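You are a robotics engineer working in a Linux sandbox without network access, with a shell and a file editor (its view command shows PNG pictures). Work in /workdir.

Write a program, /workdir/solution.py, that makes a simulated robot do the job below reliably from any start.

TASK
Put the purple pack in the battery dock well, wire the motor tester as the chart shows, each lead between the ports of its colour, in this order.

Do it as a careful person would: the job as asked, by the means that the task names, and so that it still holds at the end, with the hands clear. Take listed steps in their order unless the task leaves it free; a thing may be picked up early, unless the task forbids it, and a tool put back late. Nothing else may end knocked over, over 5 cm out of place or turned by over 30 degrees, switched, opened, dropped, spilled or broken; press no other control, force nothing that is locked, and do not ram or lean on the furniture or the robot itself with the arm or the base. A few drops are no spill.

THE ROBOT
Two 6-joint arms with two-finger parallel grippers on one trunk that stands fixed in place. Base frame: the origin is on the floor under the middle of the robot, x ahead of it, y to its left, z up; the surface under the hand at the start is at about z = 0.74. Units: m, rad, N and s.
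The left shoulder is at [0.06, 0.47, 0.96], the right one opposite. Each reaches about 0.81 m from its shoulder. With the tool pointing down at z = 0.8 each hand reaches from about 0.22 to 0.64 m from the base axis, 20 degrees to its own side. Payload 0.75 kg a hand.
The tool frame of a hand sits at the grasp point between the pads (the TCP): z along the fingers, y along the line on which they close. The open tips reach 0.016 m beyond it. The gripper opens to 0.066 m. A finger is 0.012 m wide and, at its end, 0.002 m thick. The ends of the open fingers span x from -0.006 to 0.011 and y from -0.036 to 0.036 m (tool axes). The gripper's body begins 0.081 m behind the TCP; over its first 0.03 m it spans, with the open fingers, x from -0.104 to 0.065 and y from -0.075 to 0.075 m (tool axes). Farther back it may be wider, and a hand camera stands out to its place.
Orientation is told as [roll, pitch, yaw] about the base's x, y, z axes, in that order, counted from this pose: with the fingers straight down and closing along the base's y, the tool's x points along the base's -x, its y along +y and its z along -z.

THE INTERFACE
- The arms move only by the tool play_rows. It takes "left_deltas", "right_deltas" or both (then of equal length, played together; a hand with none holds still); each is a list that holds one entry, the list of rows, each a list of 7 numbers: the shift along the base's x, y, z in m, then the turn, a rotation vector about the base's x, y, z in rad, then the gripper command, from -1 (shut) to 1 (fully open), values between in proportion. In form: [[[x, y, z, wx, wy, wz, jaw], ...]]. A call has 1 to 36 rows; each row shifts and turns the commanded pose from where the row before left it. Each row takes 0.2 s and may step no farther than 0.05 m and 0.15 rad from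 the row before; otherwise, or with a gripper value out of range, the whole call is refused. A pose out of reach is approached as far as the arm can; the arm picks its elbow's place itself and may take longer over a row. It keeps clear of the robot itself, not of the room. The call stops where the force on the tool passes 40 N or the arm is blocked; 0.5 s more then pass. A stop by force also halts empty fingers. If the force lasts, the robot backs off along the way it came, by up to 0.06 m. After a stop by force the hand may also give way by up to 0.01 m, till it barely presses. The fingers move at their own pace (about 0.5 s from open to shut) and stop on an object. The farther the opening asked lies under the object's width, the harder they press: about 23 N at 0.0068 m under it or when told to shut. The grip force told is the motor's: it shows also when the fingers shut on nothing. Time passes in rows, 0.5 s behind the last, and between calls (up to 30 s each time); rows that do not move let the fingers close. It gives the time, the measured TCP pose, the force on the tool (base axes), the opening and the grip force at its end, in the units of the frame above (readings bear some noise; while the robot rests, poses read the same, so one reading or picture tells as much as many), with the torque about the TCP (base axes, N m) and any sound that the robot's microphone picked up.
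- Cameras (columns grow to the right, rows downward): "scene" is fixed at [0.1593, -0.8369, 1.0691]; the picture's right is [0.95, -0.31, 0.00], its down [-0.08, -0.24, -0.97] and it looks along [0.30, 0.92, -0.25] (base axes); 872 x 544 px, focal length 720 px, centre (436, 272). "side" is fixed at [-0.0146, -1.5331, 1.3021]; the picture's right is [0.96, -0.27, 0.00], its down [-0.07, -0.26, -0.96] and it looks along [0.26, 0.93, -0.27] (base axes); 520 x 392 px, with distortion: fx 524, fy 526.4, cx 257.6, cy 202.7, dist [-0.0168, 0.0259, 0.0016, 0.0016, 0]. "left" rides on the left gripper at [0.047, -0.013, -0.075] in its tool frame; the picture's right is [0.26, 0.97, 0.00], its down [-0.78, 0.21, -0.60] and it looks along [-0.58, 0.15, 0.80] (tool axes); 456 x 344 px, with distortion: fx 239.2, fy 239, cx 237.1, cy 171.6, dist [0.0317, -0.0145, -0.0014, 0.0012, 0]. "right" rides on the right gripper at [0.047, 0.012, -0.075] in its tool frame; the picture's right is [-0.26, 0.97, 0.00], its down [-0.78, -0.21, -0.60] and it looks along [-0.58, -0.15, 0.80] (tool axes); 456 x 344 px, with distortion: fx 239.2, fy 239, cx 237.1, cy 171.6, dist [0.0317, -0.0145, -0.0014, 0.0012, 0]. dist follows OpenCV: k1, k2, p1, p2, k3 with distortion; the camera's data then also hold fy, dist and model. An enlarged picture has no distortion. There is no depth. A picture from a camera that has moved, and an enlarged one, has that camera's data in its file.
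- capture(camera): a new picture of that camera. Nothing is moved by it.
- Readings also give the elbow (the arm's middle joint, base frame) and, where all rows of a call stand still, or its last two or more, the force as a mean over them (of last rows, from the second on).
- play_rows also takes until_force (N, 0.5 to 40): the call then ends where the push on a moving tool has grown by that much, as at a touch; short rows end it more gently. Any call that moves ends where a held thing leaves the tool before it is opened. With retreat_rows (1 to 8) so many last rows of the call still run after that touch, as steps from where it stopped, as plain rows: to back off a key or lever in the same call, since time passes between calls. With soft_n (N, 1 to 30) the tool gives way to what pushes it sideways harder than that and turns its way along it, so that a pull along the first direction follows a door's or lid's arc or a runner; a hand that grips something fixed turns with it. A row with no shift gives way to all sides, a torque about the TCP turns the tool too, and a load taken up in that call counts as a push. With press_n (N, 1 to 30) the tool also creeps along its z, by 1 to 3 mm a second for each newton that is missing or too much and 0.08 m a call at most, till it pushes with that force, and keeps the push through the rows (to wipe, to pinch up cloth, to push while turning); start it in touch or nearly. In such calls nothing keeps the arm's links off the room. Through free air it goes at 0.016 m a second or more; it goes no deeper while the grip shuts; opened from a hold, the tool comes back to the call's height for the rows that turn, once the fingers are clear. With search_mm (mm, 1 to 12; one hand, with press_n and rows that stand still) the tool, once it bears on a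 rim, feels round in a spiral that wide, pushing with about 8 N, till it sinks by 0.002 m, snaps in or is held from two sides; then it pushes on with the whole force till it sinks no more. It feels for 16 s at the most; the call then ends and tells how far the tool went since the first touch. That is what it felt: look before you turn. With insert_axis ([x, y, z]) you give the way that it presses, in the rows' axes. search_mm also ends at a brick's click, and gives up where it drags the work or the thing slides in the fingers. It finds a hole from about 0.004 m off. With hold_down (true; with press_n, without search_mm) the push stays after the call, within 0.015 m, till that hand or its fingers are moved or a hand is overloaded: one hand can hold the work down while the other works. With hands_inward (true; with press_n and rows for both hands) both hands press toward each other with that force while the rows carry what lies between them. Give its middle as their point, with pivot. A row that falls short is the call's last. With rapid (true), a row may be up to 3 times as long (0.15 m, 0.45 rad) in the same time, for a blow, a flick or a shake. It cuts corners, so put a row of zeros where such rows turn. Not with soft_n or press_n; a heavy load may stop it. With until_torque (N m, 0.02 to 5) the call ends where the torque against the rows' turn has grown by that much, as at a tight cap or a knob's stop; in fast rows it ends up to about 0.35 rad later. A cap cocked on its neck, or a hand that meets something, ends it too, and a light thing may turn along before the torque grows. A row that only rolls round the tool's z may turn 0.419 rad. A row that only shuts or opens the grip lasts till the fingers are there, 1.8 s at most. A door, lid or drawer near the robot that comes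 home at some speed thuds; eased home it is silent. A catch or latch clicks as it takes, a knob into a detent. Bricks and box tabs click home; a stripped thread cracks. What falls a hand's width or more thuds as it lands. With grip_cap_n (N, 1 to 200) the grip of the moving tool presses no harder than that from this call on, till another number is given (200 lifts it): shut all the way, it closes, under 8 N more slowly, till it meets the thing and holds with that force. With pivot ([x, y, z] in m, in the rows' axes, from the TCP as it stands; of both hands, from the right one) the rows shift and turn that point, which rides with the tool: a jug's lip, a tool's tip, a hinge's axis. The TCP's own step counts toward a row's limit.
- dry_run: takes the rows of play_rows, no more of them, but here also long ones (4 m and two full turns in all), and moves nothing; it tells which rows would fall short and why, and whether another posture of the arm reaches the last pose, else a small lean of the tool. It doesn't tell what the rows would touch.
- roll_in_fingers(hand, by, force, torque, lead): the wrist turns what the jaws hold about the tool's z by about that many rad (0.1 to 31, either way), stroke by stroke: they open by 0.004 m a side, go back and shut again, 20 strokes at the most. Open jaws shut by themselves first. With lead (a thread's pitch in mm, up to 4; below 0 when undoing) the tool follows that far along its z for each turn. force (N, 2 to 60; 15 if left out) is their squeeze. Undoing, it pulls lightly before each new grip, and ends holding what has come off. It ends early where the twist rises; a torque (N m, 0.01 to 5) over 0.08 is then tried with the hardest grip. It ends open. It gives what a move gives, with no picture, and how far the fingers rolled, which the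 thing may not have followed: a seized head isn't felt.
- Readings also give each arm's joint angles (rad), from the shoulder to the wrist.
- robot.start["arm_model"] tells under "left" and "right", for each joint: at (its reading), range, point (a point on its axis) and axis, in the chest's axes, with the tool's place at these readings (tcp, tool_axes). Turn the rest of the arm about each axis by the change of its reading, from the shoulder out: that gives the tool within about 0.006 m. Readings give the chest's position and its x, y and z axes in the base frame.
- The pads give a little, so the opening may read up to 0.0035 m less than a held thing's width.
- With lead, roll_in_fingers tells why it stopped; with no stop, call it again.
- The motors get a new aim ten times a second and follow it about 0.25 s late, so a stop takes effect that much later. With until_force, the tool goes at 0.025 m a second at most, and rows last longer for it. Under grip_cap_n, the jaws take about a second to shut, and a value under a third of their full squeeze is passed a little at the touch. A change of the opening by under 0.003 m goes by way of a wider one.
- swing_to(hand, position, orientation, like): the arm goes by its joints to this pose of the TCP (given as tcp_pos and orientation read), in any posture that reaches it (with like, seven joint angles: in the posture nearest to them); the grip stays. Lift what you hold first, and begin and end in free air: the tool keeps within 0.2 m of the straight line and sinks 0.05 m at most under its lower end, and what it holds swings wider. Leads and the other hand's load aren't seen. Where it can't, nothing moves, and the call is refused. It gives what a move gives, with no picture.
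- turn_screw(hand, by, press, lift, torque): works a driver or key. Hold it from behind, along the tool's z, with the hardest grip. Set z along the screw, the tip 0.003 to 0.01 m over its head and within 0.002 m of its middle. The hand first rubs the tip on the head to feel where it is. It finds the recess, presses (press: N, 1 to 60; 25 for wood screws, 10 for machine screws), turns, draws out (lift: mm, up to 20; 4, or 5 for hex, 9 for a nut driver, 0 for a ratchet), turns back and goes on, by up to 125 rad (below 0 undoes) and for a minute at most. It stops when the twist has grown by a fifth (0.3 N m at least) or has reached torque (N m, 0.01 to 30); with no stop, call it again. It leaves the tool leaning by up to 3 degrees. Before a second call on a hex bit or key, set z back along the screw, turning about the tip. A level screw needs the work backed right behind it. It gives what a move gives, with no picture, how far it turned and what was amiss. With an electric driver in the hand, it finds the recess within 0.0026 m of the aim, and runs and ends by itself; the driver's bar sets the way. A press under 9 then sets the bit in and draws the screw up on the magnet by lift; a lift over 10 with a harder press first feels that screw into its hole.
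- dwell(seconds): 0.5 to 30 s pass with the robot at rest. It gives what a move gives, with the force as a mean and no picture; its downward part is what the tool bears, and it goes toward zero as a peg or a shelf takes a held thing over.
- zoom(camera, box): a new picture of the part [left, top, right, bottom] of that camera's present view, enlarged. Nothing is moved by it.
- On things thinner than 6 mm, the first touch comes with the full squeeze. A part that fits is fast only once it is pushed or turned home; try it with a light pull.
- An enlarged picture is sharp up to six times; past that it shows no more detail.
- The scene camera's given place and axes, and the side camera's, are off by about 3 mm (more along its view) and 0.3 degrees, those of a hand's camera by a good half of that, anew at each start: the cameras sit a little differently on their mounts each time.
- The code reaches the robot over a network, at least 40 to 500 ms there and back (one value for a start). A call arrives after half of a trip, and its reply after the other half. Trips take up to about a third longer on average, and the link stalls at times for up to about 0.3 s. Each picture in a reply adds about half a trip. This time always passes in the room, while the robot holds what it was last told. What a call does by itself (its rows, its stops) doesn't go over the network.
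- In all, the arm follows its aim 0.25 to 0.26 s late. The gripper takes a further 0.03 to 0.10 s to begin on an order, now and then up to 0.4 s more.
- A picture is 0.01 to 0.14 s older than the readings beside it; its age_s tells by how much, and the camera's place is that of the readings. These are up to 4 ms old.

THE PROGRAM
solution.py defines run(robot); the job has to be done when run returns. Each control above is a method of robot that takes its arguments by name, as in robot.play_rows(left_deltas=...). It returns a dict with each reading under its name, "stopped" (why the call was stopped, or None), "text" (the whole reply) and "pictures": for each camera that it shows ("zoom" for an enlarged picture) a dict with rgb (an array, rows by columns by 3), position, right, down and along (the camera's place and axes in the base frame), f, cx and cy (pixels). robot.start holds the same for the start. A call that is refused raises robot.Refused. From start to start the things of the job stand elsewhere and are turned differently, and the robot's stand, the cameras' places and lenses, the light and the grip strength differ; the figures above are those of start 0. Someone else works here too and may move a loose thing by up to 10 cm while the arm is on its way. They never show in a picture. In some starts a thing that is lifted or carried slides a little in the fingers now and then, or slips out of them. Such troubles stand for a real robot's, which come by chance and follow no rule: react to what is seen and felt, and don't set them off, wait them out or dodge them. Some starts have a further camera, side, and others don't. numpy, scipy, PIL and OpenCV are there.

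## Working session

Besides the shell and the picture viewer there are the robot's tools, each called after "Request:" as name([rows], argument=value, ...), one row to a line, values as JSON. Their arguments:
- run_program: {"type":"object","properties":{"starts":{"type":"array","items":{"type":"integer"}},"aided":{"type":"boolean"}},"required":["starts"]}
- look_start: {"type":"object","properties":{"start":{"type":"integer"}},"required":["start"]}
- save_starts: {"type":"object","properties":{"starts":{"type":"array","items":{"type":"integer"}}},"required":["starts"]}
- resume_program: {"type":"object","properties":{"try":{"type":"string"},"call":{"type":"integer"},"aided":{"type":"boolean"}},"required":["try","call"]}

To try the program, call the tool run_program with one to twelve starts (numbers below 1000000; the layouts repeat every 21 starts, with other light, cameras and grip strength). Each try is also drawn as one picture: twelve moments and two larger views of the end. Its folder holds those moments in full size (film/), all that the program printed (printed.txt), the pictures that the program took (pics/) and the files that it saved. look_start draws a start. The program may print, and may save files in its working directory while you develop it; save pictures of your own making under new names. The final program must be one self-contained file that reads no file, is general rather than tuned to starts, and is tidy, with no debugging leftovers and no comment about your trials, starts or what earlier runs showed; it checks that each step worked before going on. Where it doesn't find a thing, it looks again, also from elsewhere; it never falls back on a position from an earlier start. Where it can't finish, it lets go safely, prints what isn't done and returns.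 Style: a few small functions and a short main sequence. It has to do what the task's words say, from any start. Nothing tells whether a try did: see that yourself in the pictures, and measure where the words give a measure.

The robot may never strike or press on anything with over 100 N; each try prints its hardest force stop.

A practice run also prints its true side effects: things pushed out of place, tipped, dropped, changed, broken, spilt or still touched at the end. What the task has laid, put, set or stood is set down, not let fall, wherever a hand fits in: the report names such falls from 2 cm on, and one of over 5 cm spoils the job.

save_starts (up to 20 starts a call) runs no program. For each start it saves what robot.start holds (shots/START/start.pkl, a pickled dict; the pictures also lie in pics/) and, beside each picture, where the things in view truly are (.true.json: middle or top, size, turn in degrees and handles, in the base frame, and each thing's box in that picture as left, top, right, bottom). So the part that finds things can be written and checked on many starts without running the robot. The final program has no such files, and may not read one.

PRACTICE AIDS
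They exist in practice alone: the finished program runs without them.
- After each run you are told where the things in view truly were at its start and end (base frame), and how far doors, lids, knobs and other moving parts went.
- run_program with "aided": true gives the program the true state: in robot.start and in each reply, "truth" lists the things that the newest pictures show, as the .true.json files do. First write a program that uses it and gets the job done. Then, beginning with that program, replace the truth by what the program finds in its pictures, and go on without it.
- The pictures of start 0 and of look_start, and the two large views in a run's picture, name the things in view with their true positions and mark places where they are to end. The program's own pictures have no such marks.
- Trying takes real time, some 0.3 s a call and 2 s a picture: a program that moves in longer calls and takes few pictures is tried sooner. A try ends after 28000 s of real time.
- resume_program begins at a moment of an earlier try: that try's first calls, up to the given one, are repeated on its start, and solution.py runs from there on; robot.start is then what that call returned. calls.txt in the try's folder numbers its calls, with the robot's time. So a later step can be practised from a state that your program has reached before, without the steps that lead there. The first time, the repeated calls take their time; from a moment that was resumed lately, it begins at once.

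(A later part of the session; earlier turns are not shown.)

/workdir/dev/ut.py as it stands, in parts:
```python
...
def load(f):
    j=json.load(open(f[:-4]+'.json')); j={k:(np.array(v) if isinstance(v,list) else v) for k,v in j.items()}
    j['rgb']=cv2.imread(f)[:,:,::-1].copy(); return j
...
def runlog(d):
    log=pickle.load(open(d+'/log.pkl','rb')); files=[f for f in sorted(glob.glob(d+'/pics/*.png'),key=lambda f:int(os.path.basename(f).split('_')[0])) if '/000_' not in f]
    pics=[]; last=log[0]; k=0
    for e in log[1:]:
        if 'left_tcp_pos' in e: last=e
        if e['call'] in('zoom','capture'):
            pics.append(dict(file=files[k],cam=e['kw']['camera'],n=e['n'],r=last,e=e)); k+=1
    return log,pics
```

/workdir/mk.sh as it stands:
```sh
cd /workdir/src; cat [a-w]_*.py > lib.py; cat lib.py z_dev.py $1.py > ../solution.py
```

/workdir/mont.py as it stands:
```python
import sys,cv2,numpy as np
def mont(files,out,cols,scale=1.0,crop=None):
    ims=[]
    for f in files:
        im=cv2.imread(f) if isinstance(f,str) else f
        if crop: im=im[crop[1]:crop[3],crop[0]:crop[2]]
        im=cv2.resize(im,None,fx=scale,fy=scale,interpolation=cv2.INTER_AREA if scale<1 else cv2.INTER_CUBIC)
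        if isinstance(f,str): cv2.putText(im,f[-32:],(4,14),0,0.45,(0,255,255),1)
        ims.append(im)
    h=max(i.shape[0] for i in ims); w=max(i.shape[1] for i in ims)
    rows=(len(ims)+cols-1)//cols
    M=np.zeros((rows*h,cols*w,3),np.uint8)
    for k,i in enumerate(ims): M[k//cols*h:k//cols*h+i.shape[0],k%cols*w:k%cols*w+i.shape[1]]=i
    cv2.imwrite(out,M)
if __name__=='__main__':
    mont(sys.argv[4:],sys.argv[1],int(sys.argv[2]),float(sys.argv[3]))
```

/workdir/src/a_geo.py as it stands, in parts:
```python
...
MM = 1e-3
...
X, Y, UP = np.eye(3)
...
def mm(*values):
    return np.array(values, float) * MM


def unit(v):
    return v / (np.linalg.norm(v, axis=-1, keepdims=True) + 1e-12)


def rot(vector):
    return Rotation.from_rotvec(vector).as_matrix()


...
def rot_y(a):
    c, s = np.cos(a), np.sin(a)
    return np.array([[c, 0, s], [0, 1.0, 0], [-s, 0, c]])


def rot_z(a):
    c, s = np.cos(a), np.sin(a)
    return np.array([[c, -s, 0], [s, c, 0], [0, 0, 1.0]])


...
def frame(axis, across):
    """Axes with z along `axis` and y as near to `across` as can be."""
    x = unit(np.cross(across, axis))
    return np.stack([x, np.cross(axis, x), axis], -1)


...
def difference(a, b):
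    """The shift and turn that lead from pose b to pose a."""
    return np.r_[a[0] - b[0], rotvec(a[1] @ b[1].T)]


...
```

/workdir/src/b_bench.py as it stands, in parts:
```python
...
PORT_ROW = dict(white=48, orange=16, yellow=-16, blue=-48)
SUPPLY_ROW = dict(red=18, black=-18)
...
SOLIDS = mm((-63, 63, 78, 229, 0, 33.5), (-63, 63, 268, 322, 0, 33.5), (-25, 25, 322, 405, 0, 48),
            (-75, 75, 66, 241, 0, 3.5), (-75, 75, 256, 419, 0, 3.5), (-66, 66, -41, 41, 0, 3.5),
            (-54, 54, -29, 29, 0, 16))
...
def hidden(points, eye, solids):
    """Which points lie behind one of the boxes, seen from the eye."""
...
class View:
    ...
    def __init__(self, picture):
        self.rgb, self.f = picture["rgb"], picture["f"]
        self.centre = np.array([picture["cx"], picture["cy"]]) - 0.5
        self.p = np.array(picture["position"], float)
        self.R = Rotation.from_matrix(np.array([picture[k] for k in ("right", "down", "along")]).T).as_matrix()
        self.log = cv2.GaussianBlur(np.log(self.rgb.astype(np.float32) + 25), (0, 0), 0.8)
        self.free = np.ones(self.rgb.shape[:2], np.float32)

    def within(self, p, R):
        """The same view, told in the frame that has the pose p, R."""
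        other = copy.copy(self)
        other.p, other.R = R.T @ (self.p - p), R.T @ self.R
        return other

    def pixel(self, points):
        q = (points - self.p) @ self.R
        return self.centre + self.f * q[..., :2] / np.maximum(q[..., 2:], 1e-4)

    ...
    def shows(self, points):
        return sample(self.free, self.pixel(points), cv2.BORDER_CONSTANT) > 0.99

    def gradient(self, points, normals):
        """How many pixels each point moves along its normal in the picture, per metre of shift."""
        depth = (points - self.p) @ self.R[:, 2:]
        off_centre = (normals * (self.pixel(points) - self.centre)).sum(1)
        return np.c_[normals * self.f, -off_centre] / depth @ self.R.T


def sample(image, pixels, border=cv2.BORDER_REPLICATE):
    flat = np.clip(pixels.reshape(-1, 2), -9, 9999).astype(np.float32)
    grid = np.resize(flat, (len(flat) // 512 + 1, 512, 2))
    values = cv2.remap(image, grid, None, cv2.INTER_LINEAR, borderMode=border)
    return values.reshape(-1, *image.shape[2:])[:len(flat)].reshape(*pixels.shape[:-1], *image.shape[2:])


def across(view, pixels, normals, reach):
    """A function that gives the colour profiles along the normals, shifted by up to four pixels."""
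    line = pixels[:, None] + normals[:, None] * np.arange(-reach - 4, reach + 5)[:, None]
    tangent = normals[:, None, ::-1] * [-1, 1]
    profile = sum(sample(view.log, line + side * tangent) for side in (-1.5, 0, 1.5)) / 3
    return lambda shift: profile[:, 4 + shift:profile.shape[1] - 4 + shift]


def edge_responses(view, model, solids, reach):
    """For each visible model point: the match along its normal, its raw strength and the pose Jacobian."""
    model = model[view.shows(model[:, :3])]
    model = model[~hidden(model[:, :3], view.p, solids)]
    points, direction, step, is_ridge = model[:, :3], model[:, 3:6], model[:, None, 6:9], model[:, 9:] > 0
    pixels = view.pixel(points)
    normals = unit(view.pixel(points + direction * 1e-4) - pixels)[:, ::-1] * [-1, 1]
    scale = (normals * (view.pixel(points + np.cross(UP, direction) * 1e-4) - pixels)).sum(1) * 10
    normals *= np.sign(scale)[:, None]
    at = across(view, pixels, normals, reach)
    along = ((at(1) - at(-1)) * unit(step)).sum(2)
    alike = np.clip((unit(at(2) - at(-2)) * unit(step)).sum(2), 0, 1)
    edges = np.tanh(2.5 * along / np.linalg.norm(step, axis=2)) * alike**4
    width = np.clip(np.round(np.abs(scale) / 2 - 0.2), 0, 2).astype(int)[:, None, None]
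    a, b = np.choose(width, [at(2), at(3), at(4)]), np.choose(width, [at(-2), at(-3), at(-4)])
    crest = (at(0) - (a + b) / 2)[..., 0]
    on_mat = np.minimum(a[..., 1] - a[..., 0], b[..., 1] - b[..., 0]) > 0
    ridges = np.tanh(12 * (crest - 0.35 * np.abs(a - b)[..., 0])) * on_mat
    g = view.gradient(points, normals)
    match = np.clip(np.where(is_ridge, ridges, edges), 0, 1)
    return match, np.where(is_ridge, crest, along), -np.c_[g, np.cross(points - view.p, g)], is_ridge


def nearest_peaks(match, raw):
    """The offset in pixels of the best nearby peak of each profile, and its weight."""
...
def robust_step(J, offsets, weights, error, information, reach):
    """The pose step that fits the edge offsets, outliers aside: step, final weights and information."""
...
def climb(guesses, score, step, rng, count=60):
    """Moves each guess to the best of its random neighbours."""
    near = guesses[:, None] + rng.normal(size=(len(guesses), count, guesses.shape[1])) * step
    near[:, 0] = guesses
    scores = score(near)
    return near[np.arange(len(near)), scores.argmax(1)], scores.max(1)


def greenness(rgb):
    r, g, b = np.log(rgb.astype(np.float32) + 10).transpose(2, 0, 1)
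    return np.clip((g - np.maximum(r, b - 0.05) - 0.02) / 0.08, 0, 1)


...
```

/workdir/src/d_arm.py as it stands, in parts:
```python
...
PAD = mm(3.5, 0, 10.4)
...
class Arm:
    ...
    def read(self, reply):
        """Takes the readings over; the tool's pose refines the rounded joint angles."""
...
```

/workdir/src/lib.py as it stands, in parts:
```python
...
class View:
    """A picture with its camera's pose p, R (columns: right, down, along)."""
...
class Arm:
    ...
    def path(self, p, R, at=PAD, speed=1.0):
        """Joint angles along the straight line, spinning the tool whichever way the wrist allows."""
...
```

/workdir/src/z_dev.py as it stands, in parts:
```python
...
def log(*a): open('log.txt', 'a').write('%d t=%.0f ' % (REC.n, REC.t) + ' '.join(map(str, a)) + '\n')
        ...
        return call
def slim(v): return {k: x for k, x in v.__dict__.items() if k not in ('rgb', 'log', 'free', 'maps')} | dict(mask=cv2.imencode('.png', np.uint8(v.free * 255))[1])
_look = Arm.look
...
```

```bash
cd /workdir; for d in runs/012*; do echo $d; cut -c1-150 $d/log.txt | awk '{printf "%s | ", $0} END{print ""}' | sed 's/  look//g; s/pic //g; s/  */ /g' | cut -c1-900; done
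```

```text
runs/012_start21
3 t=3 left 1 324 [-1.3 1.3 -3. ] | 5 t=6 left 2 457 [-1.5 0.2 -0.9] | 7 t=8 left 3 373 [ 0.3 -0.6 0.6] | 9 t=11 left 4 108 [ 0.5 -0.4 1.3] | 11 t=14 left 5 226 [-0.5 -0.4 0.2] | 13 t=17 left 6 285 [ 0.6 0.1 -0. ] | 13 t=17 [-0.7553 -0.3825 0.4165 3.0923 0.7938 0.002 ] [ -1. 1.1 2.1 -0.7 -0.7 -0. -537. 156.4 -740.2] | 16 t=21 right 7 194 [-1.7 -0.9 -2.4] | 18 t=24 right 8 338 [-0.8 -0.9 0.6] | 20 t=26 right 9 275 [-0.2 0.1 -0.2] | 22 t=29 right 10 72 [ 1.3 -0.8 0.1] | 24 t=32 right 11 127 [0.7 0.2 0.6] | 26 t=35 right 12 61 [0.1 1. 0.1] | 26 t=35 [-0.3056 0.1608 -0.3589 0.6906 -0.073 1.2422] [ -0.5 1. 0.4 1. -1.3 0.1 -545. 152.3 -739.5] | 
runs/012_start23
3 t=4 left 1 312 [ 0.9 -2.7 -2.1] | 5 t=7 left 2 428 [-2.3 -0.4 -0.3] | 7 t=9 left 3 357 [-0.7 0.3 1.4] | 9 t=13 left 4 109 [ 0.1 -0.7 1.2] | 11 t=16 left 5 226 [-0.8 -0.1 -0.3] | 13 t=19 left 6 289 [ 0.5 -0.2 0.1] | 13 t=19 [ 0.6846 -0.2452 -0.0821 -1.6286 -0.7474 1.9259] [ -2.7 0.2 1.9 2.7 0.2 -0.2 -544. 101.7 -742.8] | 16 t=25 right 7 232 [-4.8 1. 2.5] | 18 t=28 right 8 389 [-0.5 -1.3 -0.3] | 20 t=30 right 9 385 [ 0.1 0.1 -0. ] | 22 t=34 right 10 103 [0.2 1. 0.7] | 24 t=37 right 11 156 [-0.6 -0. -0.5] | 26 t=40 right 12 95 [-0.2 -0.7 -0.4] | 26 t=40 [-0.1732 -0.4153 0.2548 1.3647 -0.2423 3.8096] [ 0.6 0.9 0.4 0.4 -0.1 0.3 -541.3 100.2 -740.6] | 
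runs/012_start26
3 t=4 left 1 274 [ 4.6 -1.1 1.9] | 5 t=6 left 2 372 [-0.8 1.8 -0.3] | 7 t=8 left 3 313 [-0.2 0.3 0.2] | 9 t=12 left 4 104 [-0.5 -1.1 -0.1] | 11 t=16 left 5 181 [-1.2 0.2 -0.9] | 13 t=19 left 6 256 [ 1.4 -0.2 0.4] | 13 t=19 [ 0.5764 -0.3722 0.3386 -1.0729 -0.3856 -2.8226] [ -1. -2.3 -0.7 0.7 1.3 0.5 -490.9 101.2 -741.3] | 16 t=23 right 7 207 [1. 2.9 2.4] | 18 t=26 right 8 283 [-0.7 -0.8 0.3] | 20 t=28 right 9 253 [ 0.6 0.5 -0.9] | 22 t=32 right 10 94 [ 0. -1.2 -0.1] | 24 t=35 right 11 136 [0.9 0.2 1.6] | 26 t=38 right 12 81 [-0.1 1.4 0.1] | 26 t=38 [-0.6297 0.1787 0.0943 1.4159 -1.1302 -2.7225] [ 0.7 0.3 0. 1.2 -4.6 -0.3 -495.9 101.1 -736.8] | 
runs/012_start28
3 t=3 left 1 310 [0.9 5.1 0.9] | 5 t=6 left 2 450 [ 2.2 -2.6 0.1] | 7 t=7 left 3 386 [-0.3 0.5 0.1] | 9 t=11 left 4 109 [0.2 0.1 0. ] | 11 t=14 left 5 235 [-0.3 -0.1 -0. ] | 13 t=16 left 6 300 [-0.2 -0.2 0.2] | 13 t=16 [ 0.6738 0.0962 -0.1483 -2.1812 0.6304 2.3075] [ 0.8 1.9 0.1 -1.6 -0.5 -0.4 -541.2 49.9 -740.8] | 16 t=20 right 7 227 [-1.2 -0.8 -2.7] | 18 t=22 right 8 365 [ 2.1 -1.8 0.7] | 20 t=24 right 9 344 [-0.4 0.2 0.6] | 22 t=27 right 10 99 [ 0.4 -1.1 1.3] | 24 t=30 right 11 160 [0. 0.5 1.4] | 26 t=32 right 12 83 [0.2 1. 0.4] | 26 t=32 [ 0.0095 0.1703 -0.0563 -0.0196 1.035 0.947 ] [ 1.3 1.7 3.7 1.5 -0.6 0. -539.1 51.1 -738.3] | 
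runs/012_start29
3 t=4 left 1 339 [-1.3 6.4 -1.5] | 5 t=7 left 2 462 [-1.7 -1.7 -1.2] | 7 t=9 left 3 414 [ 0.3 -0.3 0.4] | 9 t=14 left 4 131 [-0.9 -1.3 -0.3] | 11 t=17 left 5 227 [-1. -0.1 -0.4] | 13 t=20 left 6 322 [ 0.8 -0.5 0.5] | 13 t=20 [-0.2529 -0.2223 0.0577 1.697 3.8005 0.7601] [ -2.4 2.5 -0.3 3.4 -2.3 -0.2 -527.3 4.3 -740.8] | 16 t=25 right 7 159 [-6.2 -0. -0.8] | 18 t=28 right 8 242 [ 1.8 -0.7 0.1] | 20 t=31 right 9 253 [ 0.5 -0.2 -0.4] | 22 t=34 right 10 69 [-0.5 0.3 -0.6] | 24 t=37 right 11 121 [0.1 0.3 0.6] | 26 t=40 right 12 73 [-0.1 -0.6 -0.4] | 26 t=40 [ 0.1962 -0.0089 0.0733 -0.1973 -0.1789 -1.4577] [ 3.1 0.7 -0.3 -1.1 1. -0.1 -541.6 1.9 -738.3] | 
runs/012_start33
3 t=3 left 1 346 [ 2.5 -4.9 -5. ] | 5 t=6 left 2 440 [-2.1 0.1 -0.5] | 7 t=8 left 3 372 [ 0.1 -0.6 0.9] | 9 t=12 left 4 119 [0.7 0.4 3.2] | 11 t=16 left 5 247 [ 0.1 -0.6 0.5] | 13 t=18 left 6 290 [-0.2 -0.1 -0.1] | 13 t=18 [-0.4024 -0.064 0.292 0.8143 -0.828 0.5272] [ -1.7 0.4 4.6 -0.6 -0.1 -0.1 -543.5 102.2 -739. ] | 16 t=24 right 7 222 [ 2.8 -0.9 -2.7] | 18 t=26 right 8 388 [-0.1 -0.2 0.2] | 20 t=28 right 9 387 [-0.3 -0.4 -0.3] | 22 t=32 right 10 109 [ 0. -0.5 0.8] | 24 t=35 right 11 163 [0.2 0.3 0.6] | 26 t=38 right 12 82 [-0.1 0.5 0.1] | 26 t=38 [ 0.3828 0.0143 -0.0284 -1.7109 -0.694 0.1377] [ -0.7 0.4 1.4 -0.7 2. -0. -544.8 105.3 -740.1] | 
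runs/012_start35
3 t=4 left 1 291 [0.5 9.4 0.3] | 5 t=7 left 2 410 [0.3 0.8 0.1] | 7 t=9 left 3 370 [-0.3 1.2 -0.8] | 9 t=13 left 4 106 [0.5 1.3 2. ] | 11 t=16 left 5 226 [ 1.5 -0. -0. ] | 13 t=18 left 6 292 [-1.6 0.2 -0.5] | 13 t=18 [ 0.3797 0.0694 0.3833 -1.953 1.0986 -1.5483] [ -1. -1.5 0.9 -0.9 2.4 0.2 -487.8 -0.3 -739. ] | 16 t=23 right 7 303 [-4.7 8.8 1.2] | 18 t=25 right 8 417 [ 0.2 -0.5 0.6] | 20 t=27 right 9 405 [ 0.4 0.7 -0.2] | 22 t=30 right 10 117 [ 0.4 -1. -0.3] | 24 t=33 right 11 175 [0.6 0.7 1.5] | 26 t=36 right 12 100 [-0.2 0.8 0.2] | 26 t=36 [-0.327 0.3534 -0.3604 0.5824 -0.8416 -4.0413] [ 1.2 0.6 1. 1.1 0.8 -0.4 -496.9 1.7 -738.2] | 
runs/012_start38
3 t=3 left 1 199 [-7.7 0.4 -3.9] | 5 t=6 left 2 262 [-2. 1. 0.3] | 7 t=9 left 3 192 [ 0.5 -0.6 -0. ] | 9 t=12 left 4 71 [0.1 1. 1.3] | 11 t=16 left 5 158 [ 0.4 -0.5 0.7] | 13 t=19 left 6 170 [-0.6 -0. -0.1] | 13 t=19 [-0.4026 0.1858 0.1927 0.9547 -0.8587 0.8354] [ -0.5 0.2 2.3 1.2 1.5 -0.1 -494.5 202.2 -737.8] | 16 t=24 right 7 234 [-9.2 8. 1.3] | 18 t=26 right 8 370 [-2.1 -0.4 -0. ] | 20 t=29 right 9 378 [0.3 0.7 0. ] | 22 t=33 right 10 90 [-0.3 0.8 -1.5] | 24 t=36 right 11 154 [-0.4 -0.6 -0.2] | 26 t=39 right 12 91 [-0.3 -0.6 -0.2] | 26 t=39 [-0.0403 0.0524 -0.1234 0.7605 -1.5369 -1.5225] [ 0.4 0. -1.4 -1.5 -0.5 -0.2 -497.5 201. -739.3] | 
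```

```bash
cd /workdir; cat > src/tools.py <<'E'
import sys, glob, os, pickle, json
sys.path[:0] = ['/workdir', '/workdir/src']
os.system('cd /workdir/src; cat [a-w]_*.py > lib.py')
from lib import *
import lib
from mont import mont
np.set_printoptions(precision=4, suppress=True, linewidth=190, legacy='1.25')
def r1(v): return (np.asarray(v) * 1e3).round(1)
def rundir(d): return d if os.path.isdir(d) else glob.glob('/workdir/runs/%s' % d.replace('_', '_start'))[0]
def records(d):
    f = open(rundir(d) + '/rec.pkl', 'rb'); out = []
    while True:
        try: out.append(pickle.load(f))
        except Exception: return out
def picfiles(d): return [f for f in sorted(glob.glob(rundir(d) + '/pics/*.png'), key=lambda f: int(os.path.basename(f).split('_')[0])) if '/000_' not in f]
def mkview(s, files):
    v = View.__new__(View); v.__dict__.update(s); v.rgb = cv2.imread(files[s['pic'] - 1])[:, :, ::-1].copy()
    v.log = cv2.GaussianBlur(np.log(v.rgb.astype(np.float32) + 25), (0, 0), 0.8); v.free = cv2.imdecode(s['mask'], 0).astype(np.float32) / 255; return v
def views(d):
    files = picfiles(d); out = {}
    for r in records(d):
        if r['kind'] == 'view': v = mkview(r['view'], files); v.truth = r['truth']; v.n = r['n']; out[v.pic] = v
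    return out
def origin_of(truth):
    o = np.array([t for t in truth if 'dock' in t['name']][0]['top']); o[2] = .74; return o
def true_plugs(truth, c):
    o = origin_of(truth); out = []
    for t in truth:
        if t['name'] == c + ' plug':
            y, k = np.radians([t['yaw'], t['tilt']]); d = np.array([-np.sin(y) * np.sin(k), np.cos(y) * np.sin(k), -np.cos(k)])
            out.append((np.array(t['centre']) - o + d * (.019 - t['size'][2] / 2), d))
    return out
def show(v, label='', gamma=1, mask=False):
    im = (255 * (v.rgb[:, :, ::-1] / 255.)**gamma).astype(np.uint8).copy()
    if mask: cv2.drawContours(im, cv2.findContours(np.uint8(v.free < .5), cv2.RETR_LIST, cv2.CHAIN_APPROX_NONE)[0], -1, (255, 0, 255), 1)
    cv2.putText(im, '%s %s' % (getattr(v, 'pic', ''), label), (3, 14), 0, .5, (0, 255, 255), 1); return im
E
python3 - <<'E'
import sys; sys.path.insert(0,'src')
from tools import *
mont([show(v,mask=True) for d in('012_38','012_29') for v in list(views(d).values())[(0 if d=='012_38' else 6):]],'v/a.png',6,.72)
E
```

```text
(no output)
```

View /workdir/v/a.png

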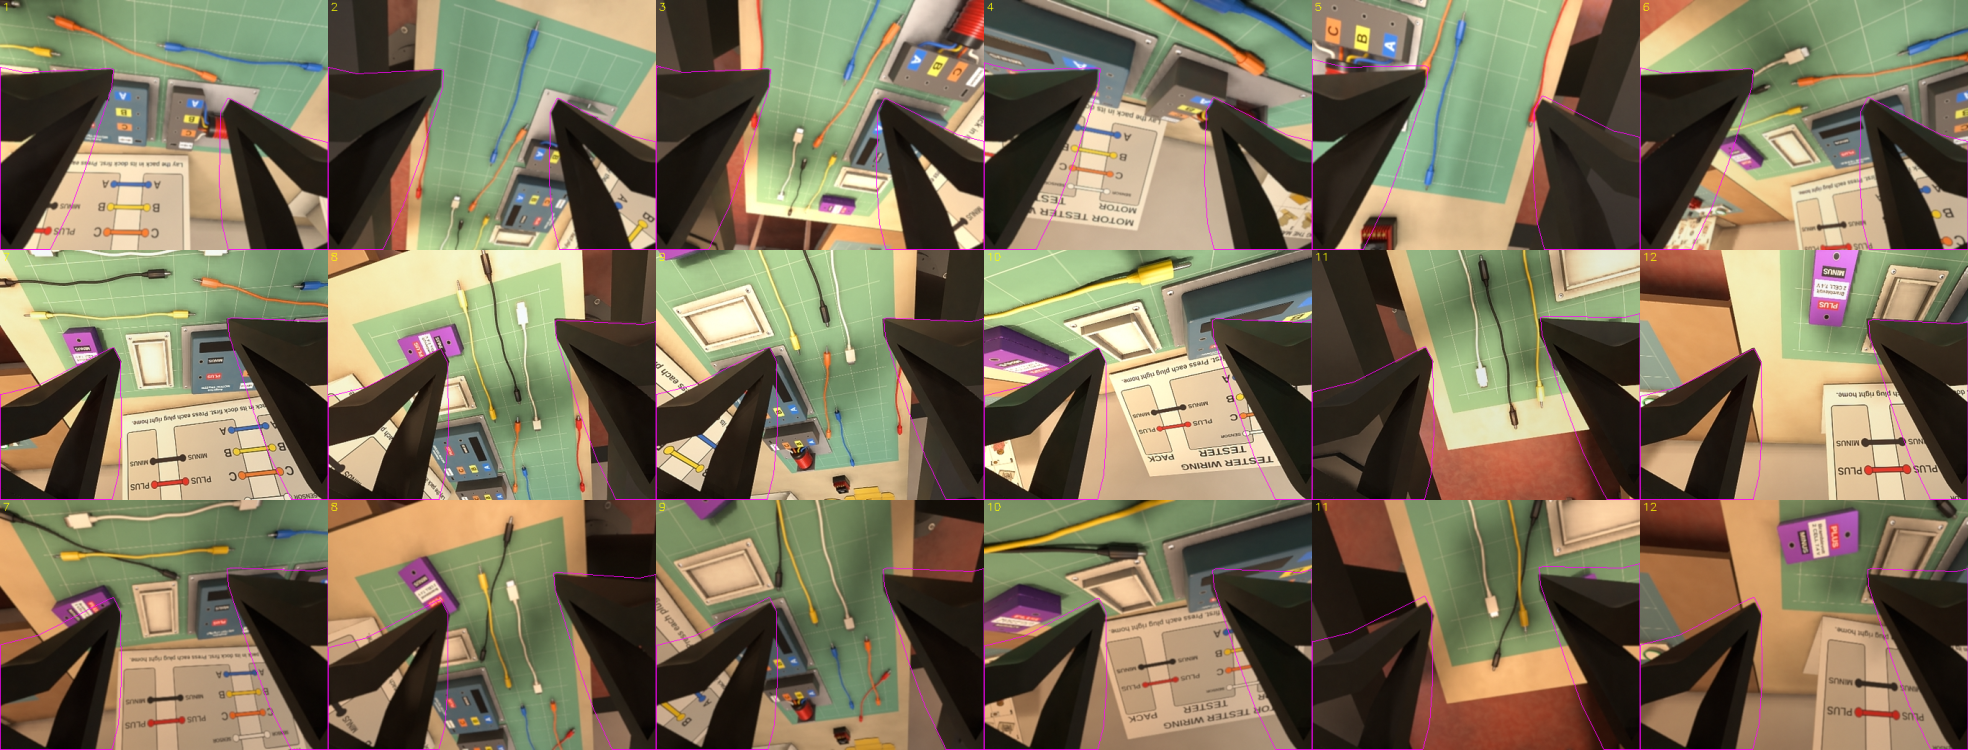

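```bash
cd /workdir; python3 - <<'E'
import sys; sys.path.insert(0,'src')
from tools import *
S={k:[] for k in 'white orange yellow blue red purple table tester plate dock motor mat floor'.split()}; mats=[]
rng=np.random.default_rng(0)
for d in sorted(glob.glob('runs/012*')):
    for v in views(d).values():
        L=np.log(v.rgb.astype(np.float32)+10); g=(greenness(v.rgb)>.7)&(v.free>0); ref=np.median(L[g],0); mats.append(np.exp(ref)-10)
        def add(k,P):
            P=P[v.shows(P)]
            if len(P): P=P[~hidden(P,v.p,SOLIDS)]
            if len(P): S[k]+=list(sample(L,v.pixel(P))-ref)
        for c in 'white orange yellow blue red'.split():
            for p,a in true_plugs(v.truth,c):
                if np.linalg.norm(p-v.p)<.4: add(c,p+a*rng.uniform(-.005,.009,(6,1))+np.cross(a,UP)*rng.uniform(-.003,.003,(6,1)))
        box=lambda *b: rng.uniform(b[0::2],b[1::2],(8,3))*MM
        add('table',box(-285,-268,-150,500,0,0)); add('table',box(-250,90,-240,-185,0,0)); add('tester',box(-55,55,135,165,34,34)[np.arange(8)%2==0]); add('tester',box(-63.5,-63.5,90,220,8,28)); add('plate',box(-70,-35,335,410,3.5,3.5)); add('dock',box(-40,40,-15,15,4,4)); add('motor',box(-63.5,-63.5,272,318,8,28)); add('mat',box(-250,80,-170,500,0,0))
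print(np.percentile(mats,[0,10,50,90,100],axis=0).round())
col=dict(white=(255,255,255),orange=(0,128,255),yellow=(0,255,255),blue=(255,80,0),red=(0,0,255),table=(90,140,180),tester=(160,120,60),plate=(140,140,140),dock=(200,170,255),motor=(70,70,100),mat=(0,200,0))
im=np.zeros((700,1500,3),np.uint8)
for k,s in S.items():
    if s:
        s=np.array(s); a,b,l=s[:,0]-s[:,1],s[:,2]-s[:,1],s.mean(1); print(k,len(s),np.percentile(np.c_[a,b,l],[10,50,90],axis=0).T.round(2).tolist())
        for x,y,z in zip(a,b,l): cv2.circle(im,(int(300+x*200),int(250-y*200)),1,col[k],-1); cv2.circle(im,(int(1200+y*200),int(300-z*200)),1,col[k],-1)
cv2.imwrite('v/a.png',im)
E
```

```text
[[ 98. 113.  78.]
 [107. 137. 101.]
 [122. 154. 120.]
 [156. 193. 152.]
 [204. 254. 213.]]
white 354 [[0.2, 0.26, 0.34], [0.11, 0.14, 0.2], [0.29, 0.51, 0.63]]
orange 366 [[0.56, 0.81, 0.97], [-0.73, -0.42, -0.2], [-0.26, -0.03, 0.15]]
yellow 454 [[0.21, 0.37, 0.48], [-1.36, -0.82, -0.22], [-0.18, 0.06, 0.3]]
blue 423 [[-0.34, -0.17, -0.01], [0.59, 0.69, 0.76], [-0.3, -0.05, 0.14]]
red 74 [[1.11, 1.36, 1.67], [-0.04, 0.07, 0.11], [-0.58, -0.25, -0.04]]
table 424 [[0.22, 0.42, 0.49], [-0.1, -0.04, 0.09], [0.07, 0.24, 0.36]]
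tester 557 [[0.02, 0.12, 0.21], [0.14, 0.22, 0.32], [-0.95, -0.73, -0.2]]
plate 273 [[0.26, 0.31, 0.34], [0.15, 0.18, 0.21], [0.09, 0.22, 0.36]]
motor 513 [[0.21, 0.26, 0.32], [0.09, 0.14, 0.18], [-0.93, -0.73, -0.55]]
mat 214 [[-0.03, 0.01, 0.12], [-0.05, 0.0, 0.06], [-0.22, -0.02, 0.1]]
```

View /workdir/v/a.png

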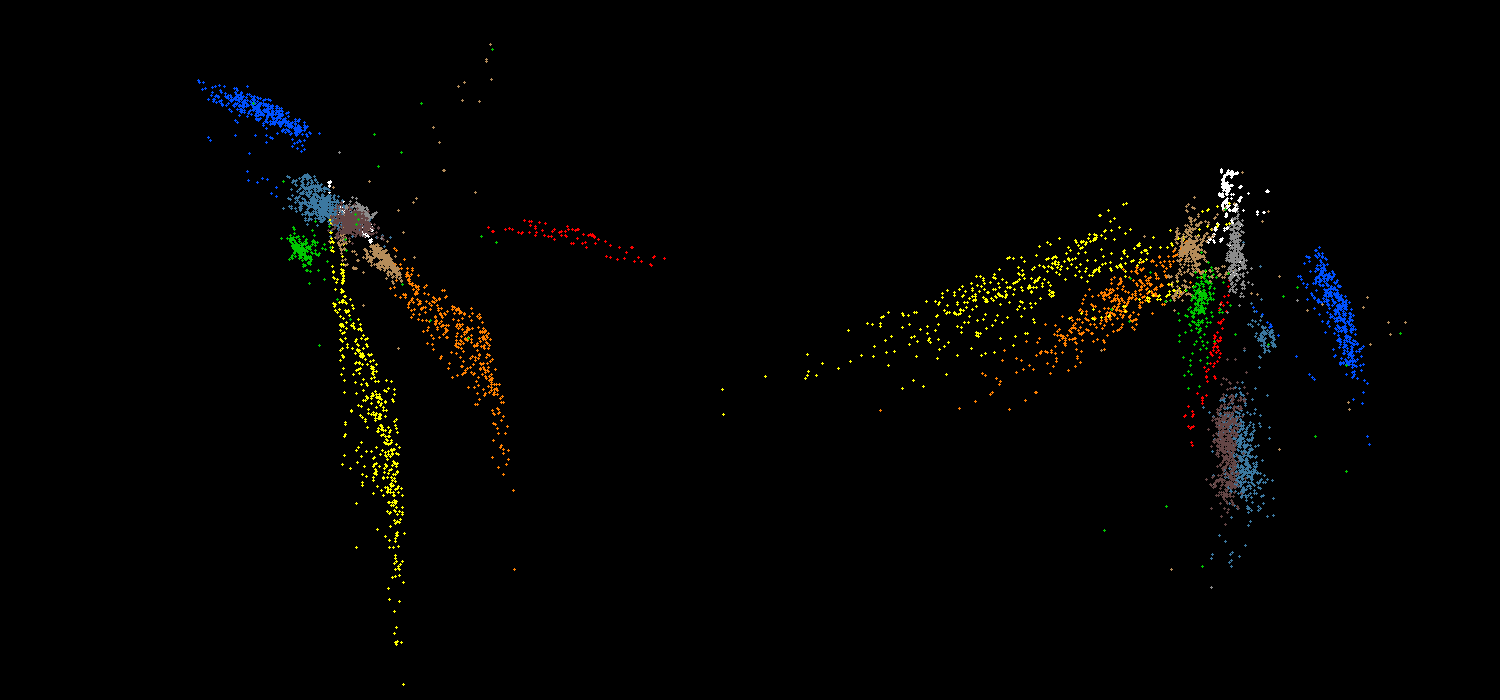

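```bash
cd /workdir/src; cat > c_plug.py <<'E'
# ---------------------------------------------------------------- seeing plugs

HUES = dict(orange=-45, yellow=-83, blue=128, red=-4, purple=53)
FRONT, REAR, TAIL = 14 * MM, -10 * MM, -19 * MM


def rings(power, *sections):
    """The vertices of a convex part, from its sections (z, half thickness, half width) in mm."""
    a = np.arange(24) * np.pi / 12
    x, y = (np.sign(c) * np.abs(c)**power for c in (np.cos(a), np.sin(a)))
    return np.concatenate([np.c_[x * s[1], y * s[-1], np.full(24, s[0])] for s in sections]) * MM


RELIEF = rings(1, (-10, 3.5), (-19, 2.4))
ROUND = rings(1, (14, 5.1), (13.4, 5.6), (-9.4, 5.6), (-10, 5.1))
FLAT = rings(0.3, (14, 4, 7.5), (13.4, 4.5, 8), (-9.4, 4.5, 8), (-10, 4, 7.5))
JACK = ROUND, RELIEF, rings(1, (14, 1.75), (25, 1.75), (28, 0.7))
BARREL = ROUND, RELIEF, rings(1, (14, 2.75), (21.3, 2.75), (23, 1.4))
USB = FLAT, RELIEF, rings(0.15, (14, 2.25, 6), (21.5, 2.25, 6), (23, 1.3, 5))
SHAPES = dict(white=USB, orange=JACK, yellow=JACK, blue=JACK, red=BARREL, black=BARREL)


@dataclass
class Plug:
    """A plug's pose: p lies on its axis in the body, z points to the pin, y along the body's width."""
    colour: str
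    p: np.ndarray
    R: np.ndarray
    score: float = 0

    @property
    def axis(self):
        return self.R[:, 2]

    @property
    def keyed(self):
        return SHAPES[self.colour] is USB

    @property
    def size(self):
        """The body's half thickness and half width, and how far the pin's tip is from p."""
        body, _, pin = SHAPES[self.colour]
        return body[:, 0].max(), body[:, 1].max(), pin[:, 2].max()

    @property
    def tip(self):
        return self.p + self.axis * self.size[2]


def ramp(x, low, high):
    return np.clip((x - low) / (high - low), 0, 1)


def tints(view):
    """Saturation, hue and brightness of each pixel, with the mat as the white balance."""
    log = np.log(view.rgb.astype(np.float32) + 10)
    mat = log[(greenness(view.rgb) > 0.7) & (view.free > 0)]
    log -= np.median(mat, 0) if len(mat) > 500 else np.log([132, 164, 130])
    chroma = (log[..., 0] - log[..., 1] - 0.26) + 1j * (log[..., 2] - log[..., 1] - 0.14)
    return np.abs(chroma), np.angle(chroma, deg=True), log.mean(2)


def likeness(view, colour):
    saturation, hue, light = tints(view)
    if colour == "white":
        return ramp(saturation, 0.2, 0.1) * ramp(light, -0.5, 0.5)
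    if colour == "black":
        return ramp(saturation, 0.45, 0.3) * ramp(light, -0.4, -1.1)
    least = 0.3 if colour in ("orange", "blue") else 0.2
    return ramp(saturation, least, least + 0.2) * ramp(np.abs(hue - HUES[colour]), 24, 14)


def corners(box):
    return np.array(list(itertools.product(box[0:2], box[2:4], box[4:6])))


def colour_map(view, colour, lookalikes):
    """Two layers: how like the colour each pixel is, and whether the pixel counts."""
    counts = view.free.copy()
    for points in lookalikes:
        if ((points - view.p) @ view.R[:, 2]).min() > 0.01:
            cv2.fillConvexPoly(counts, cv2.convexHull(np.int32(view.pixel(points))), 0)
    return np.dstack([likeness(view, colour) * counts, counts]).astype(np.float32)


def template(colour):
    """Groups of points (along, sideways): the body and the tail, then four that lie outside the plug."""
    wide = SHAPES[colour] is USB
    side = 10.5 if wide else 8.5
    groups = [itertools.product((-8, -3, 2, 7, 12), (-3.8, 0, 3.8)), [(z, 0) for z in (-13, -16, -20, -24)],
              [(z, side) for z in (-7, -1, 5, 11)], [(z, -side) for z in (-7, -1, 5, 11)],
              itertools.product((-14.5, -19), (-6.5, 6.5)), [(26 if wide else 17.5, y) for y in (-4.5, -3, 3, 4.5)]]
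    groups = [list(group) for group in groups]
    return np.concatenate(groups) * MM, np.repeat(np.eye(6), [len(group) for group in groups], 0)


def direction(azimuth, dip):
    return np.stack([np.cos(azimuth) * np.cos(dip), np.sin(azimuth) * np.cos(dip), -np.sin(dip)], -1)


def ground(points, solids):
    """The height of what lies under each point."""
    x, y = points[..., :1], points[..., 1:2]
    inside = (x > solids[:, 0]) & (x < solids[:, 1]) & (y > solids[:, 2]) & (y < solids[:, 3])
    return (inside * solids[:, 5]).max(-1)


def template_score(guesses, colour, views, maps, solids):
    """Rates guesses (x, y, z, azimuth, dip) by their colours in the views, and by whether they could rest so."""
    points, groups = template(colour)
    flat = guesses.reshape(-1, 5)
    p, axis, total = flat[:, :3], direction(flat[:, 3], flat[:, 4]), 0
    for view, layers in zip(views, maps):
        side = unit(np.cross(axis, p - view.p))
        places = p[:, None] + axis[:, None] * points[:, :1] + side[:, None] * points[:, 1:]
        values = sample(layers, view.pixel(places), cv2.BORDER_CONSTANT)
        sums, counts = values[..., 0] @ groups, values[..., 1] @ groups
        mean = (sums + 0.1) / (counts + 0.3)
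        fit = 0.75 * mean[:, 0] + 0.25 * mean[:, 1] - 0.35 * mean[:, 2:].max(1) - 0.65 * mean[:, 2:].mean(1)
        total += (fit - 0.25) * (counts[:, 0] / groups[:, 0].sum())**3 * ~hidden(p, view.p, solids)
    ends = p[:, None] + axis[:, None] * [[REAR], [FRONT], [22 * MM]]
    air = (ends[..., 2] - ground(ends, solids) - mm(5, 5, 1)).min(1)
    total -= 0.08 * ramp(air, 0, 0.03) + ramp(air, -0.001, -0.008) + 0.06 * np.abs(flat[:, 4])
    return total.reshape(guesses.shape[:-1])


def blobs(view, layers, count=10):
    """Rays to the patches that are as thick as a plug's body."""
    radius = 4 * MM * view.f / view.p[2]
    core, halo = (cv2.GaussianBlur(layers[..., 0], (0, 0), radius * k) for k in (0.7, 2.5))
    strength = core - 0.8 * halo
    peaks = np.argwhere((strength > 0.1) & (strength == cv2.dilate(strength, np.ones((int(4 * radius) | 1,) * 2))))
    return view.ray(peaks[np.argsort(-strength[tuple(peaks.T)])[:count], ::-1].astype(float))


def find_plugs(views, colour, solids, lookalikes, region):
    """The plugs of this colour that the views show within the region (least and greatest x and y)."""
    maps, rng = [colour_map(view, colour, lookalikes) for view in views], np.random.default_rng(0)
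    poses = np.array(list(itertools.product(mm(5.5, 13, 21, 30, 40), np.arange(20) * np.pi / 10, (0, 0.4, 0.8, 1.2))))
    seeds = []

    def score(guesses):
        return template_score(guesses, colour, views, maps, solids)

    for view, layers in zip(views, maps):
        for ray in blobs(view, layers):
            p = view.p + ray * (poses[:, :1] - view.p[2]) / min(ray[2], -1e-3)
            guesses = np.c_[p, poses[:, 1:]][((p[:, :2] > region[0::2]) & (p[:, :2] < region[1::2])).all(1)]
            if len(guesses):
                seeds += list(guesses[np.argsort(-score(guesses))[:4]])
    if not seeds:
        return []
    guesses, plugs = np.array(seeds), []
    for k in range(8):
        guesses, scores = climb(guesses, score, np.array([0.003, 0.003, 0.003, 0.2, 0.15]) * 0.78**k, rng)
        keep = np.argsort(-scores)[:60 if k < 2 else 24]
        guesses, scores = guesses[keep], scores[keep]
    for guess, value in zip(guesses, scores):
        if value > 0.12 and all(np.linalg.norm(guess[:3] - plug.p) > 0.025 for plug in plugs):
            plugs.append(Plug(colour, guess[:3], frame(direction(*guess[3:]), rot_z(guess[3])[:, 1]), value))
    return plugs


def outline(view, plug, spacing=1.2 * MM):
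    """Points on the plug's silhouette, their outward normals in the picture, and their weights."""
    parts = [plug.p + vertices @ plug.R.T for vertices in SHAPES[plug.colour]]
    hulls = [part[cv2.convexHull(np.float32(view.pixel(part)), returnPoints=False)[:, 0]] for part in parts]
    polygons = [view.pixel(hull) for hull in hulls]
    sides = [np.roll(polygon, -1, 0) - polygon for polygon in polygons]
    normals = [unit(side)[:, ::-1] * [1, -1] for side in sides]
    pitch, found = spacing * view.f / np.linalg.norm(plug.p - view.p), []
    for k, hull in enumerate(hulls):
        run = np.r_[0, np.cumsum(np.linalg.norm(sides[k], axis=1))]
        where = np.interp(np.arange(pitch / 2, run[-1], pitch), run, np.arange(len(run)))
        i = where.astype(int) % len(hull)
        points = hull[i] + (np.roll(hull, -1, 0) - hull)[i] * (where % 1)[:, None]
        keep = np.ones(len(points), bool)
        for other in {0, 1, 2} - {k}:
            outside = ((view.pixel(points)[:, None] - polygons[other]) * normals[other]).sum(2).max(1)
            keep &= outside > pitch / 4
        found.append(np.c_[points, normals[k][i], np.full(len(i), 0.5 if k == 2 else 1)][keep])
    found = np.concatenate(found)
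    return found[:, :3], found[:, 3:5], found[:, 5]


def contrast(view, pixels, normals, reach):
    """How clear a colour step there is along each normal, and its raw strength."""
    at = across(view.smooth, pixels, normals, reach)
    step, level = at(1) - at(-1), (at(1) + at(-1)) / 2 + 25
    relative = step / level
    clear = np.linalg.norm(relative - 0.6 * relative.mean(2, keepdims=True), axis=2)
    return np.tanh(clear / 0.1), np.linalg.norm(step - 0.6 * step.mean(2, keepdims=True), axis=2)


def polish_plug(plug, views, prior, spread, reaches=(6, 4, 3, 3)):
    """Fits the silhouette to the edges; `spread` is the prior's, in the plug's own axes."""
    axes = np.kron(np.eye(2), prior.R)
    information = axes @ np.diag(1 / np.square(spread)) @ axes.T
    for reach in reaches:
        rows, possible = [], 0
        for view in views:
            points, normals, weights = outline(view, plug)
            offsets, clear = nearest_peaks(*contrast(view, view.pixel(points), normals, reach))
            g, weights = view.gradient(points, normals), weights * view.shows(points)
            rows.append(np.c_[g, np.cross(points - plug.p, g), offsets, clear * weights])
            possible += weights.sum()
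        rows, error = np.concatenate(rows), difference((plug.p, plug.R), (prior.p, prior.R))
        step, w, _ = robust_step(rows[:, :6], rows[:, 6], rows[:, 7], error, information, reach)
        plug = Plug(plug.colour, plug.p + step[:3], rot(step[3:]) @ plug.R)
    plug.score = (w.sum() - error @ information @ error / 2) / (possible + 10)
    return plug


E
python3 - <<'E'
import re
s=open('b_bench.py').read()
s=s.replace('''        self.log = cv2.GaussianBlur(np.log(self.rgb.astype(np.float32) + 25), (0, 0), 0.8)
''','''        self.smooth = cv2.GaussianBlur(self.rgb.astype(np.float32), (0, 0), 0.8)
        self.log = np.log(self.smooth + 25)
''').replace("def across(view, pixels","def across(image, pixels").replace("sample(view.log, line +","sample(image, line +").replace("at = across(view, pixels","at = across(view.log, pixels")
open('b_bench.py','w').write(s)
s=open('tools.py').read()
s=s.replace("v.log = cv2.GaussianBlur(np.log(v.rgb.astype(np.float32) + 25), (0, 0), 0.8);","v.smooth = cv2.GaussianBlur(v.rgb.astype(np.float32), (0, 0), 0.8); v.log = np.log(v.smooth + 25);")
s+='''def draw(im, v, plug, col=(0, 255, 255), k=1):
    for u in v.pixel(outline(v, plug)[0]): cv2.circle(im, tuple(int(round(x)) for x in (u + .5) * k - .5), 0 if k < 2 else 1, col, -1)
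'''
open('tools.py','w').write(s)
s=open('z_dev.py').read().replace("('rgb', 'log', 'free', 'maps')","('rgb', 'log', 'free', 'smooth')"); open('z_dev.py','w').write(s)
E
cat > t_find.py <<'E'
from tools import *
import time
def looks(c):
    b=[mm(-27,27,312,407,0,52),mm(140,260,-400,600,0,1)]
    if c in PORT_ROW: b+=[mm(PORT_ROW[c]-10,PORT_ROW[c]+10,y-16,y+16,34,34) for y in(187,307)]
    if c in SUPPLY_ROW: b+=[mm(SUPPLY_ROW[c]-9,SUPPLY_ROW[c]+9,102,134,34,34)]
    if c=='black': b+=[mm(-58,-34,86,166,34,34)]
    if c=='white': b+=[mm(-68,68,-42,42,0,16)]
    return [corners(x) for x in b]
if __name__=='__main__':
  for d in sorted(glob.glob('/workdir/runs/012*')):
    V=views(d); vs=[v for k,v in V.items() if k not in(4,10)]; out=[]; t0=time.time()
    for c in SHAPES:
        tp=true_plugs(vs[0].truth,c); s=c+':'
        for p in find_plugs(vs,c,SOLIDS,looks(c),mm(-330,100,-270,620))[:4]:
            e=min(tp,key=lambda t:np.linalg.norm(t[0]-p.p)) if tp else None
            s+=' %.2f'%p.score+('(%.0fmm %.0fd)'%(np.linalg.norm(e[0]-p.p)*1e3,np.degrees(np.arccos(e[1]@p.axis))) if e and np.linalg.norm(e[0]-p.p)<.03 else '[%.0f,%.0f,%.0f]'%tuple(p.p*1e3))
        out.append(s)
    print(d[-2:],'%.0fs'%(time.time()-t0),'\n   '.join([' | '.join(out[:3]),' | '.join(out[3:])]))
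E
python3 t_find.py
```

```text
21 27s white: 3.25(3mm 3d) 3.13(1mm 4d) | orange: 2.48(2mm 3d) 1.63(1mm 3d) | yellow: 4.87(2mm 6d)
   blue: 2.57(1mm 7d) 1.86(2mm 12d) | red: 2.69[-241,182,6] 1.51(2mm 2d) | black: 2.12[-218,85,7] 1.10[-227,-137,10]
23 26s white: 3.27(2mm 8d) 2.59(2mm 6d) | orange: 4.76(2mm 2d) | yellow: 4.64(3mm 2d)
   blue: 4.84(1mm 2d) | red: 3.41[-201,301,8] | black: 1.63[-242,-75,7] 1.49[-243,152,4]
26 34s white: 2.82(1mm 4d) 2.80(3mm 4d) 2.10[-71,278,9] | orange: 3.04(2mm 7d) | yellow: 4.73(2mm 5d) 4.68(2mm 13d)
   blue: 4.73(2mm 0d) | red: 3.47[-219,249,7] | black: 2.39[-224,46,6] 1.04[-69,577,12] 0.74[-256,-173,6]
28 36s white: 4.73(4mm 4d) | orange: 4.61(1mm 0d) | yellow: 4.41(3mm 5d)
   blue: 5.56(2mm 4d) | red: 3.50[-207,223,7] 2.78(1mm 8d) | black: 1.75[-258,44,4] 0.95[-72,577,12]
29 39s white: 3.53(5mm 5d) 2.68(2mm 5d) | orange: 2.84(2mm 3d) 2.42(3mm 7d) | yellow: 4.34(4mm 2d)
   blue: 4.80(2mm 2d) | red: 2.96[-231,323,7] | black: 2.09[-81,25,6] 0.98[-69,576,13]
33 39s white: 2.59(3mm 6d) 1.93[-72,274,11] 1.83[-69,228,7] 1.83(2mm 10d) | orange: 4.73(2mm 1d) | yellow: 5.25(3mm 6d)
   blue: 4.89(2mm 3d) | red: 4.00[-103,327,7] | black: 2.25[-237,42,6] 0.98[-69,577,12]
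35 40s white: 4.71(3mm 5d) 3.99(2mm 2d) | orange: 3.94(1mm 4d) | yellow: 4.65(3mm 1d)
   blue: 4.83(1mm 3d) | red: 4.84[-145,309,6] | black: 1.35[-230,-134,7] 0.99[-261,91,5] 0.91[-71,576,13]
38 39s white: 2.23(3mm 8d) 1.65[-71,277,9] | orange: 4.49(2mm 4d) 3.12(1mm 6d) | yellow: 3.76(2mm 7d)
   blue: 5.34(1mm 3d) | red: 1.42(3mm 8d) 1.27[-267,125,8] 1.21(24mm 9d) 0.92[-68,580,22] | black: 2.44[-157,25,5]
```

```bash
cd /workdir/src; python3 - <<'E'
s=open('c_plug.py').read()
s=s.replace('''itertools.product((-14.5, -19), (-6.5, 6.5)), [''','''[(-15, -6.5), (-15, 6.5), (-22, -5.5), (-22, 5.5)], [''')
old=s[s.index("    guesses, plugs = np.array(seeds), []"):s.index("def outline(")]
new='''    guesses = np.array(seeds)
    for k in range(8):
        guesses, scores = climb(guesses, score, np.array([0.003, 0.003, 0.003, 0.2, 0.15]) * 0.78**k, rng)
        guesses, scores = guesses[np.argsort(-scores)], np.sort(scores)[::-1]
        rivals = np.tril(np.linalg.norm(guesses[:, None, :3] - guesses[:, :3], axis=2) < 0.02, -1).sum(1)
        keep = np.flatnonzero(rivals < (6 if k < 7 else 1))[:36]
        guesses, scores = guesses[keep], scores[keep]
    return [Plug(colour, guess[:3], frame(direction(*guess[3:]), rot_z(guess[3])[:, 1]), value / len(views))
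            for guess, value in zip(guesses, scores) if value > 0.1]


'''
s=s.replace(old,new)
s+='''def held_plug(views, expected, slide=4 * MM, turn=0.25):
    """The plug between the fingers, searched about the expected pose; all in the tool's frame."""
    spread = np.r_[mm(2, 1), slide, 0.02, turn, 0.04]
    starts = [Plug(expected.colour, expected.p + expected.axis * along, rot_y(angle) @ expected.R)
              for along in np.arange(-2 * slide, 2 * slide + 1e-6, 2 * MM) for angle in np.array([-1.2, 0, 1.2]) * turn]
    fits = sorted((polish_plug(start, views, expected, spread, (14, 8)) for start in starts), key=lambda f: -f.score)
    return max((polish_plug(fit, views, expected, spread) for fit in fits[:5]), key=lambda fit: fit.score)


'''
open('c_plug.py','w').write(s)
E
cat > t_held.py <<'E'
from tools import *
import time
sys.path.insert(0,'/workdir/dev'); import ut
ims=[]
for r,items in (('008',((23,'blue',80),(41,'blue',47),(51,'blue',47))),('010',((22,'white',90),(37,'white',47),(41,'white',47),(51,'white',47),(97,'red',90)))):
    log,pics=ut.runlog('/workdir/runs/%s_start0'%r); P={p['n']:p for p in pics}
    for n,c,phi in items:
        e=P[n]['e']; v=View(ut.load(P[n]['file'])); v.p,v.R=e['note']['p'],e['note']['R']; tp,tR=e['note']['tool']; w=v.within(tp,tR)
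        q,d=min(true_plugs(e['truth'],c),key=lambda t:np.linalg.norm(t[0]-tp)); q,d=tR.T@(q-tp),tR.T@d
        t0=time.time(); f=held_plug([w],Plug(c,PAD,rot_y(np.radians(phi))))
        print(n,c,'%.2f'%f.score,'p',r1(f.p),'true',r1(q),'phi %.1f true %.1f'%(np.degrees(np.arctan2(f.axis[0],f.axis[2])),np.degrees(np.arctan2(d[0],d[2]))),'yaw %.1f %.1f'%(np.degrees(f.axis[1]),np.degrees(d[1])),'tip err',r1(f.tip-q-d*f.size[2]),'%.1fs'%(time.time()-t0))
        im=cv2.resize(show(w,gamma=.7),None,fx=2,fy=2,interpolation=cv2.INTER_CUBIC); draw(im,w,f,k=2); ims.append(im[60:640,360:600])
mont(ims,'/workdir/v/a.png',8)
E
python3 t_held.py
```

```text
Traceback (most recent call last):
  File "/workdir/src/t_held.py", line 1, in <module>
    from tools import *
  File "/workdir/src/tools.py", line 4, in <module>
    from lib import *
  File "/workdir/src/lib.py", line 796, in <module>
    q,d=min(true_plugs(e['truth'],c),key=lambda t:np.linalg.norm(t[0]-tp)); q,d=tR.T@(q-tp),tR.T@d
            ^^^^^^^^^^
NameError: name 'true_plugs' is not defined
```

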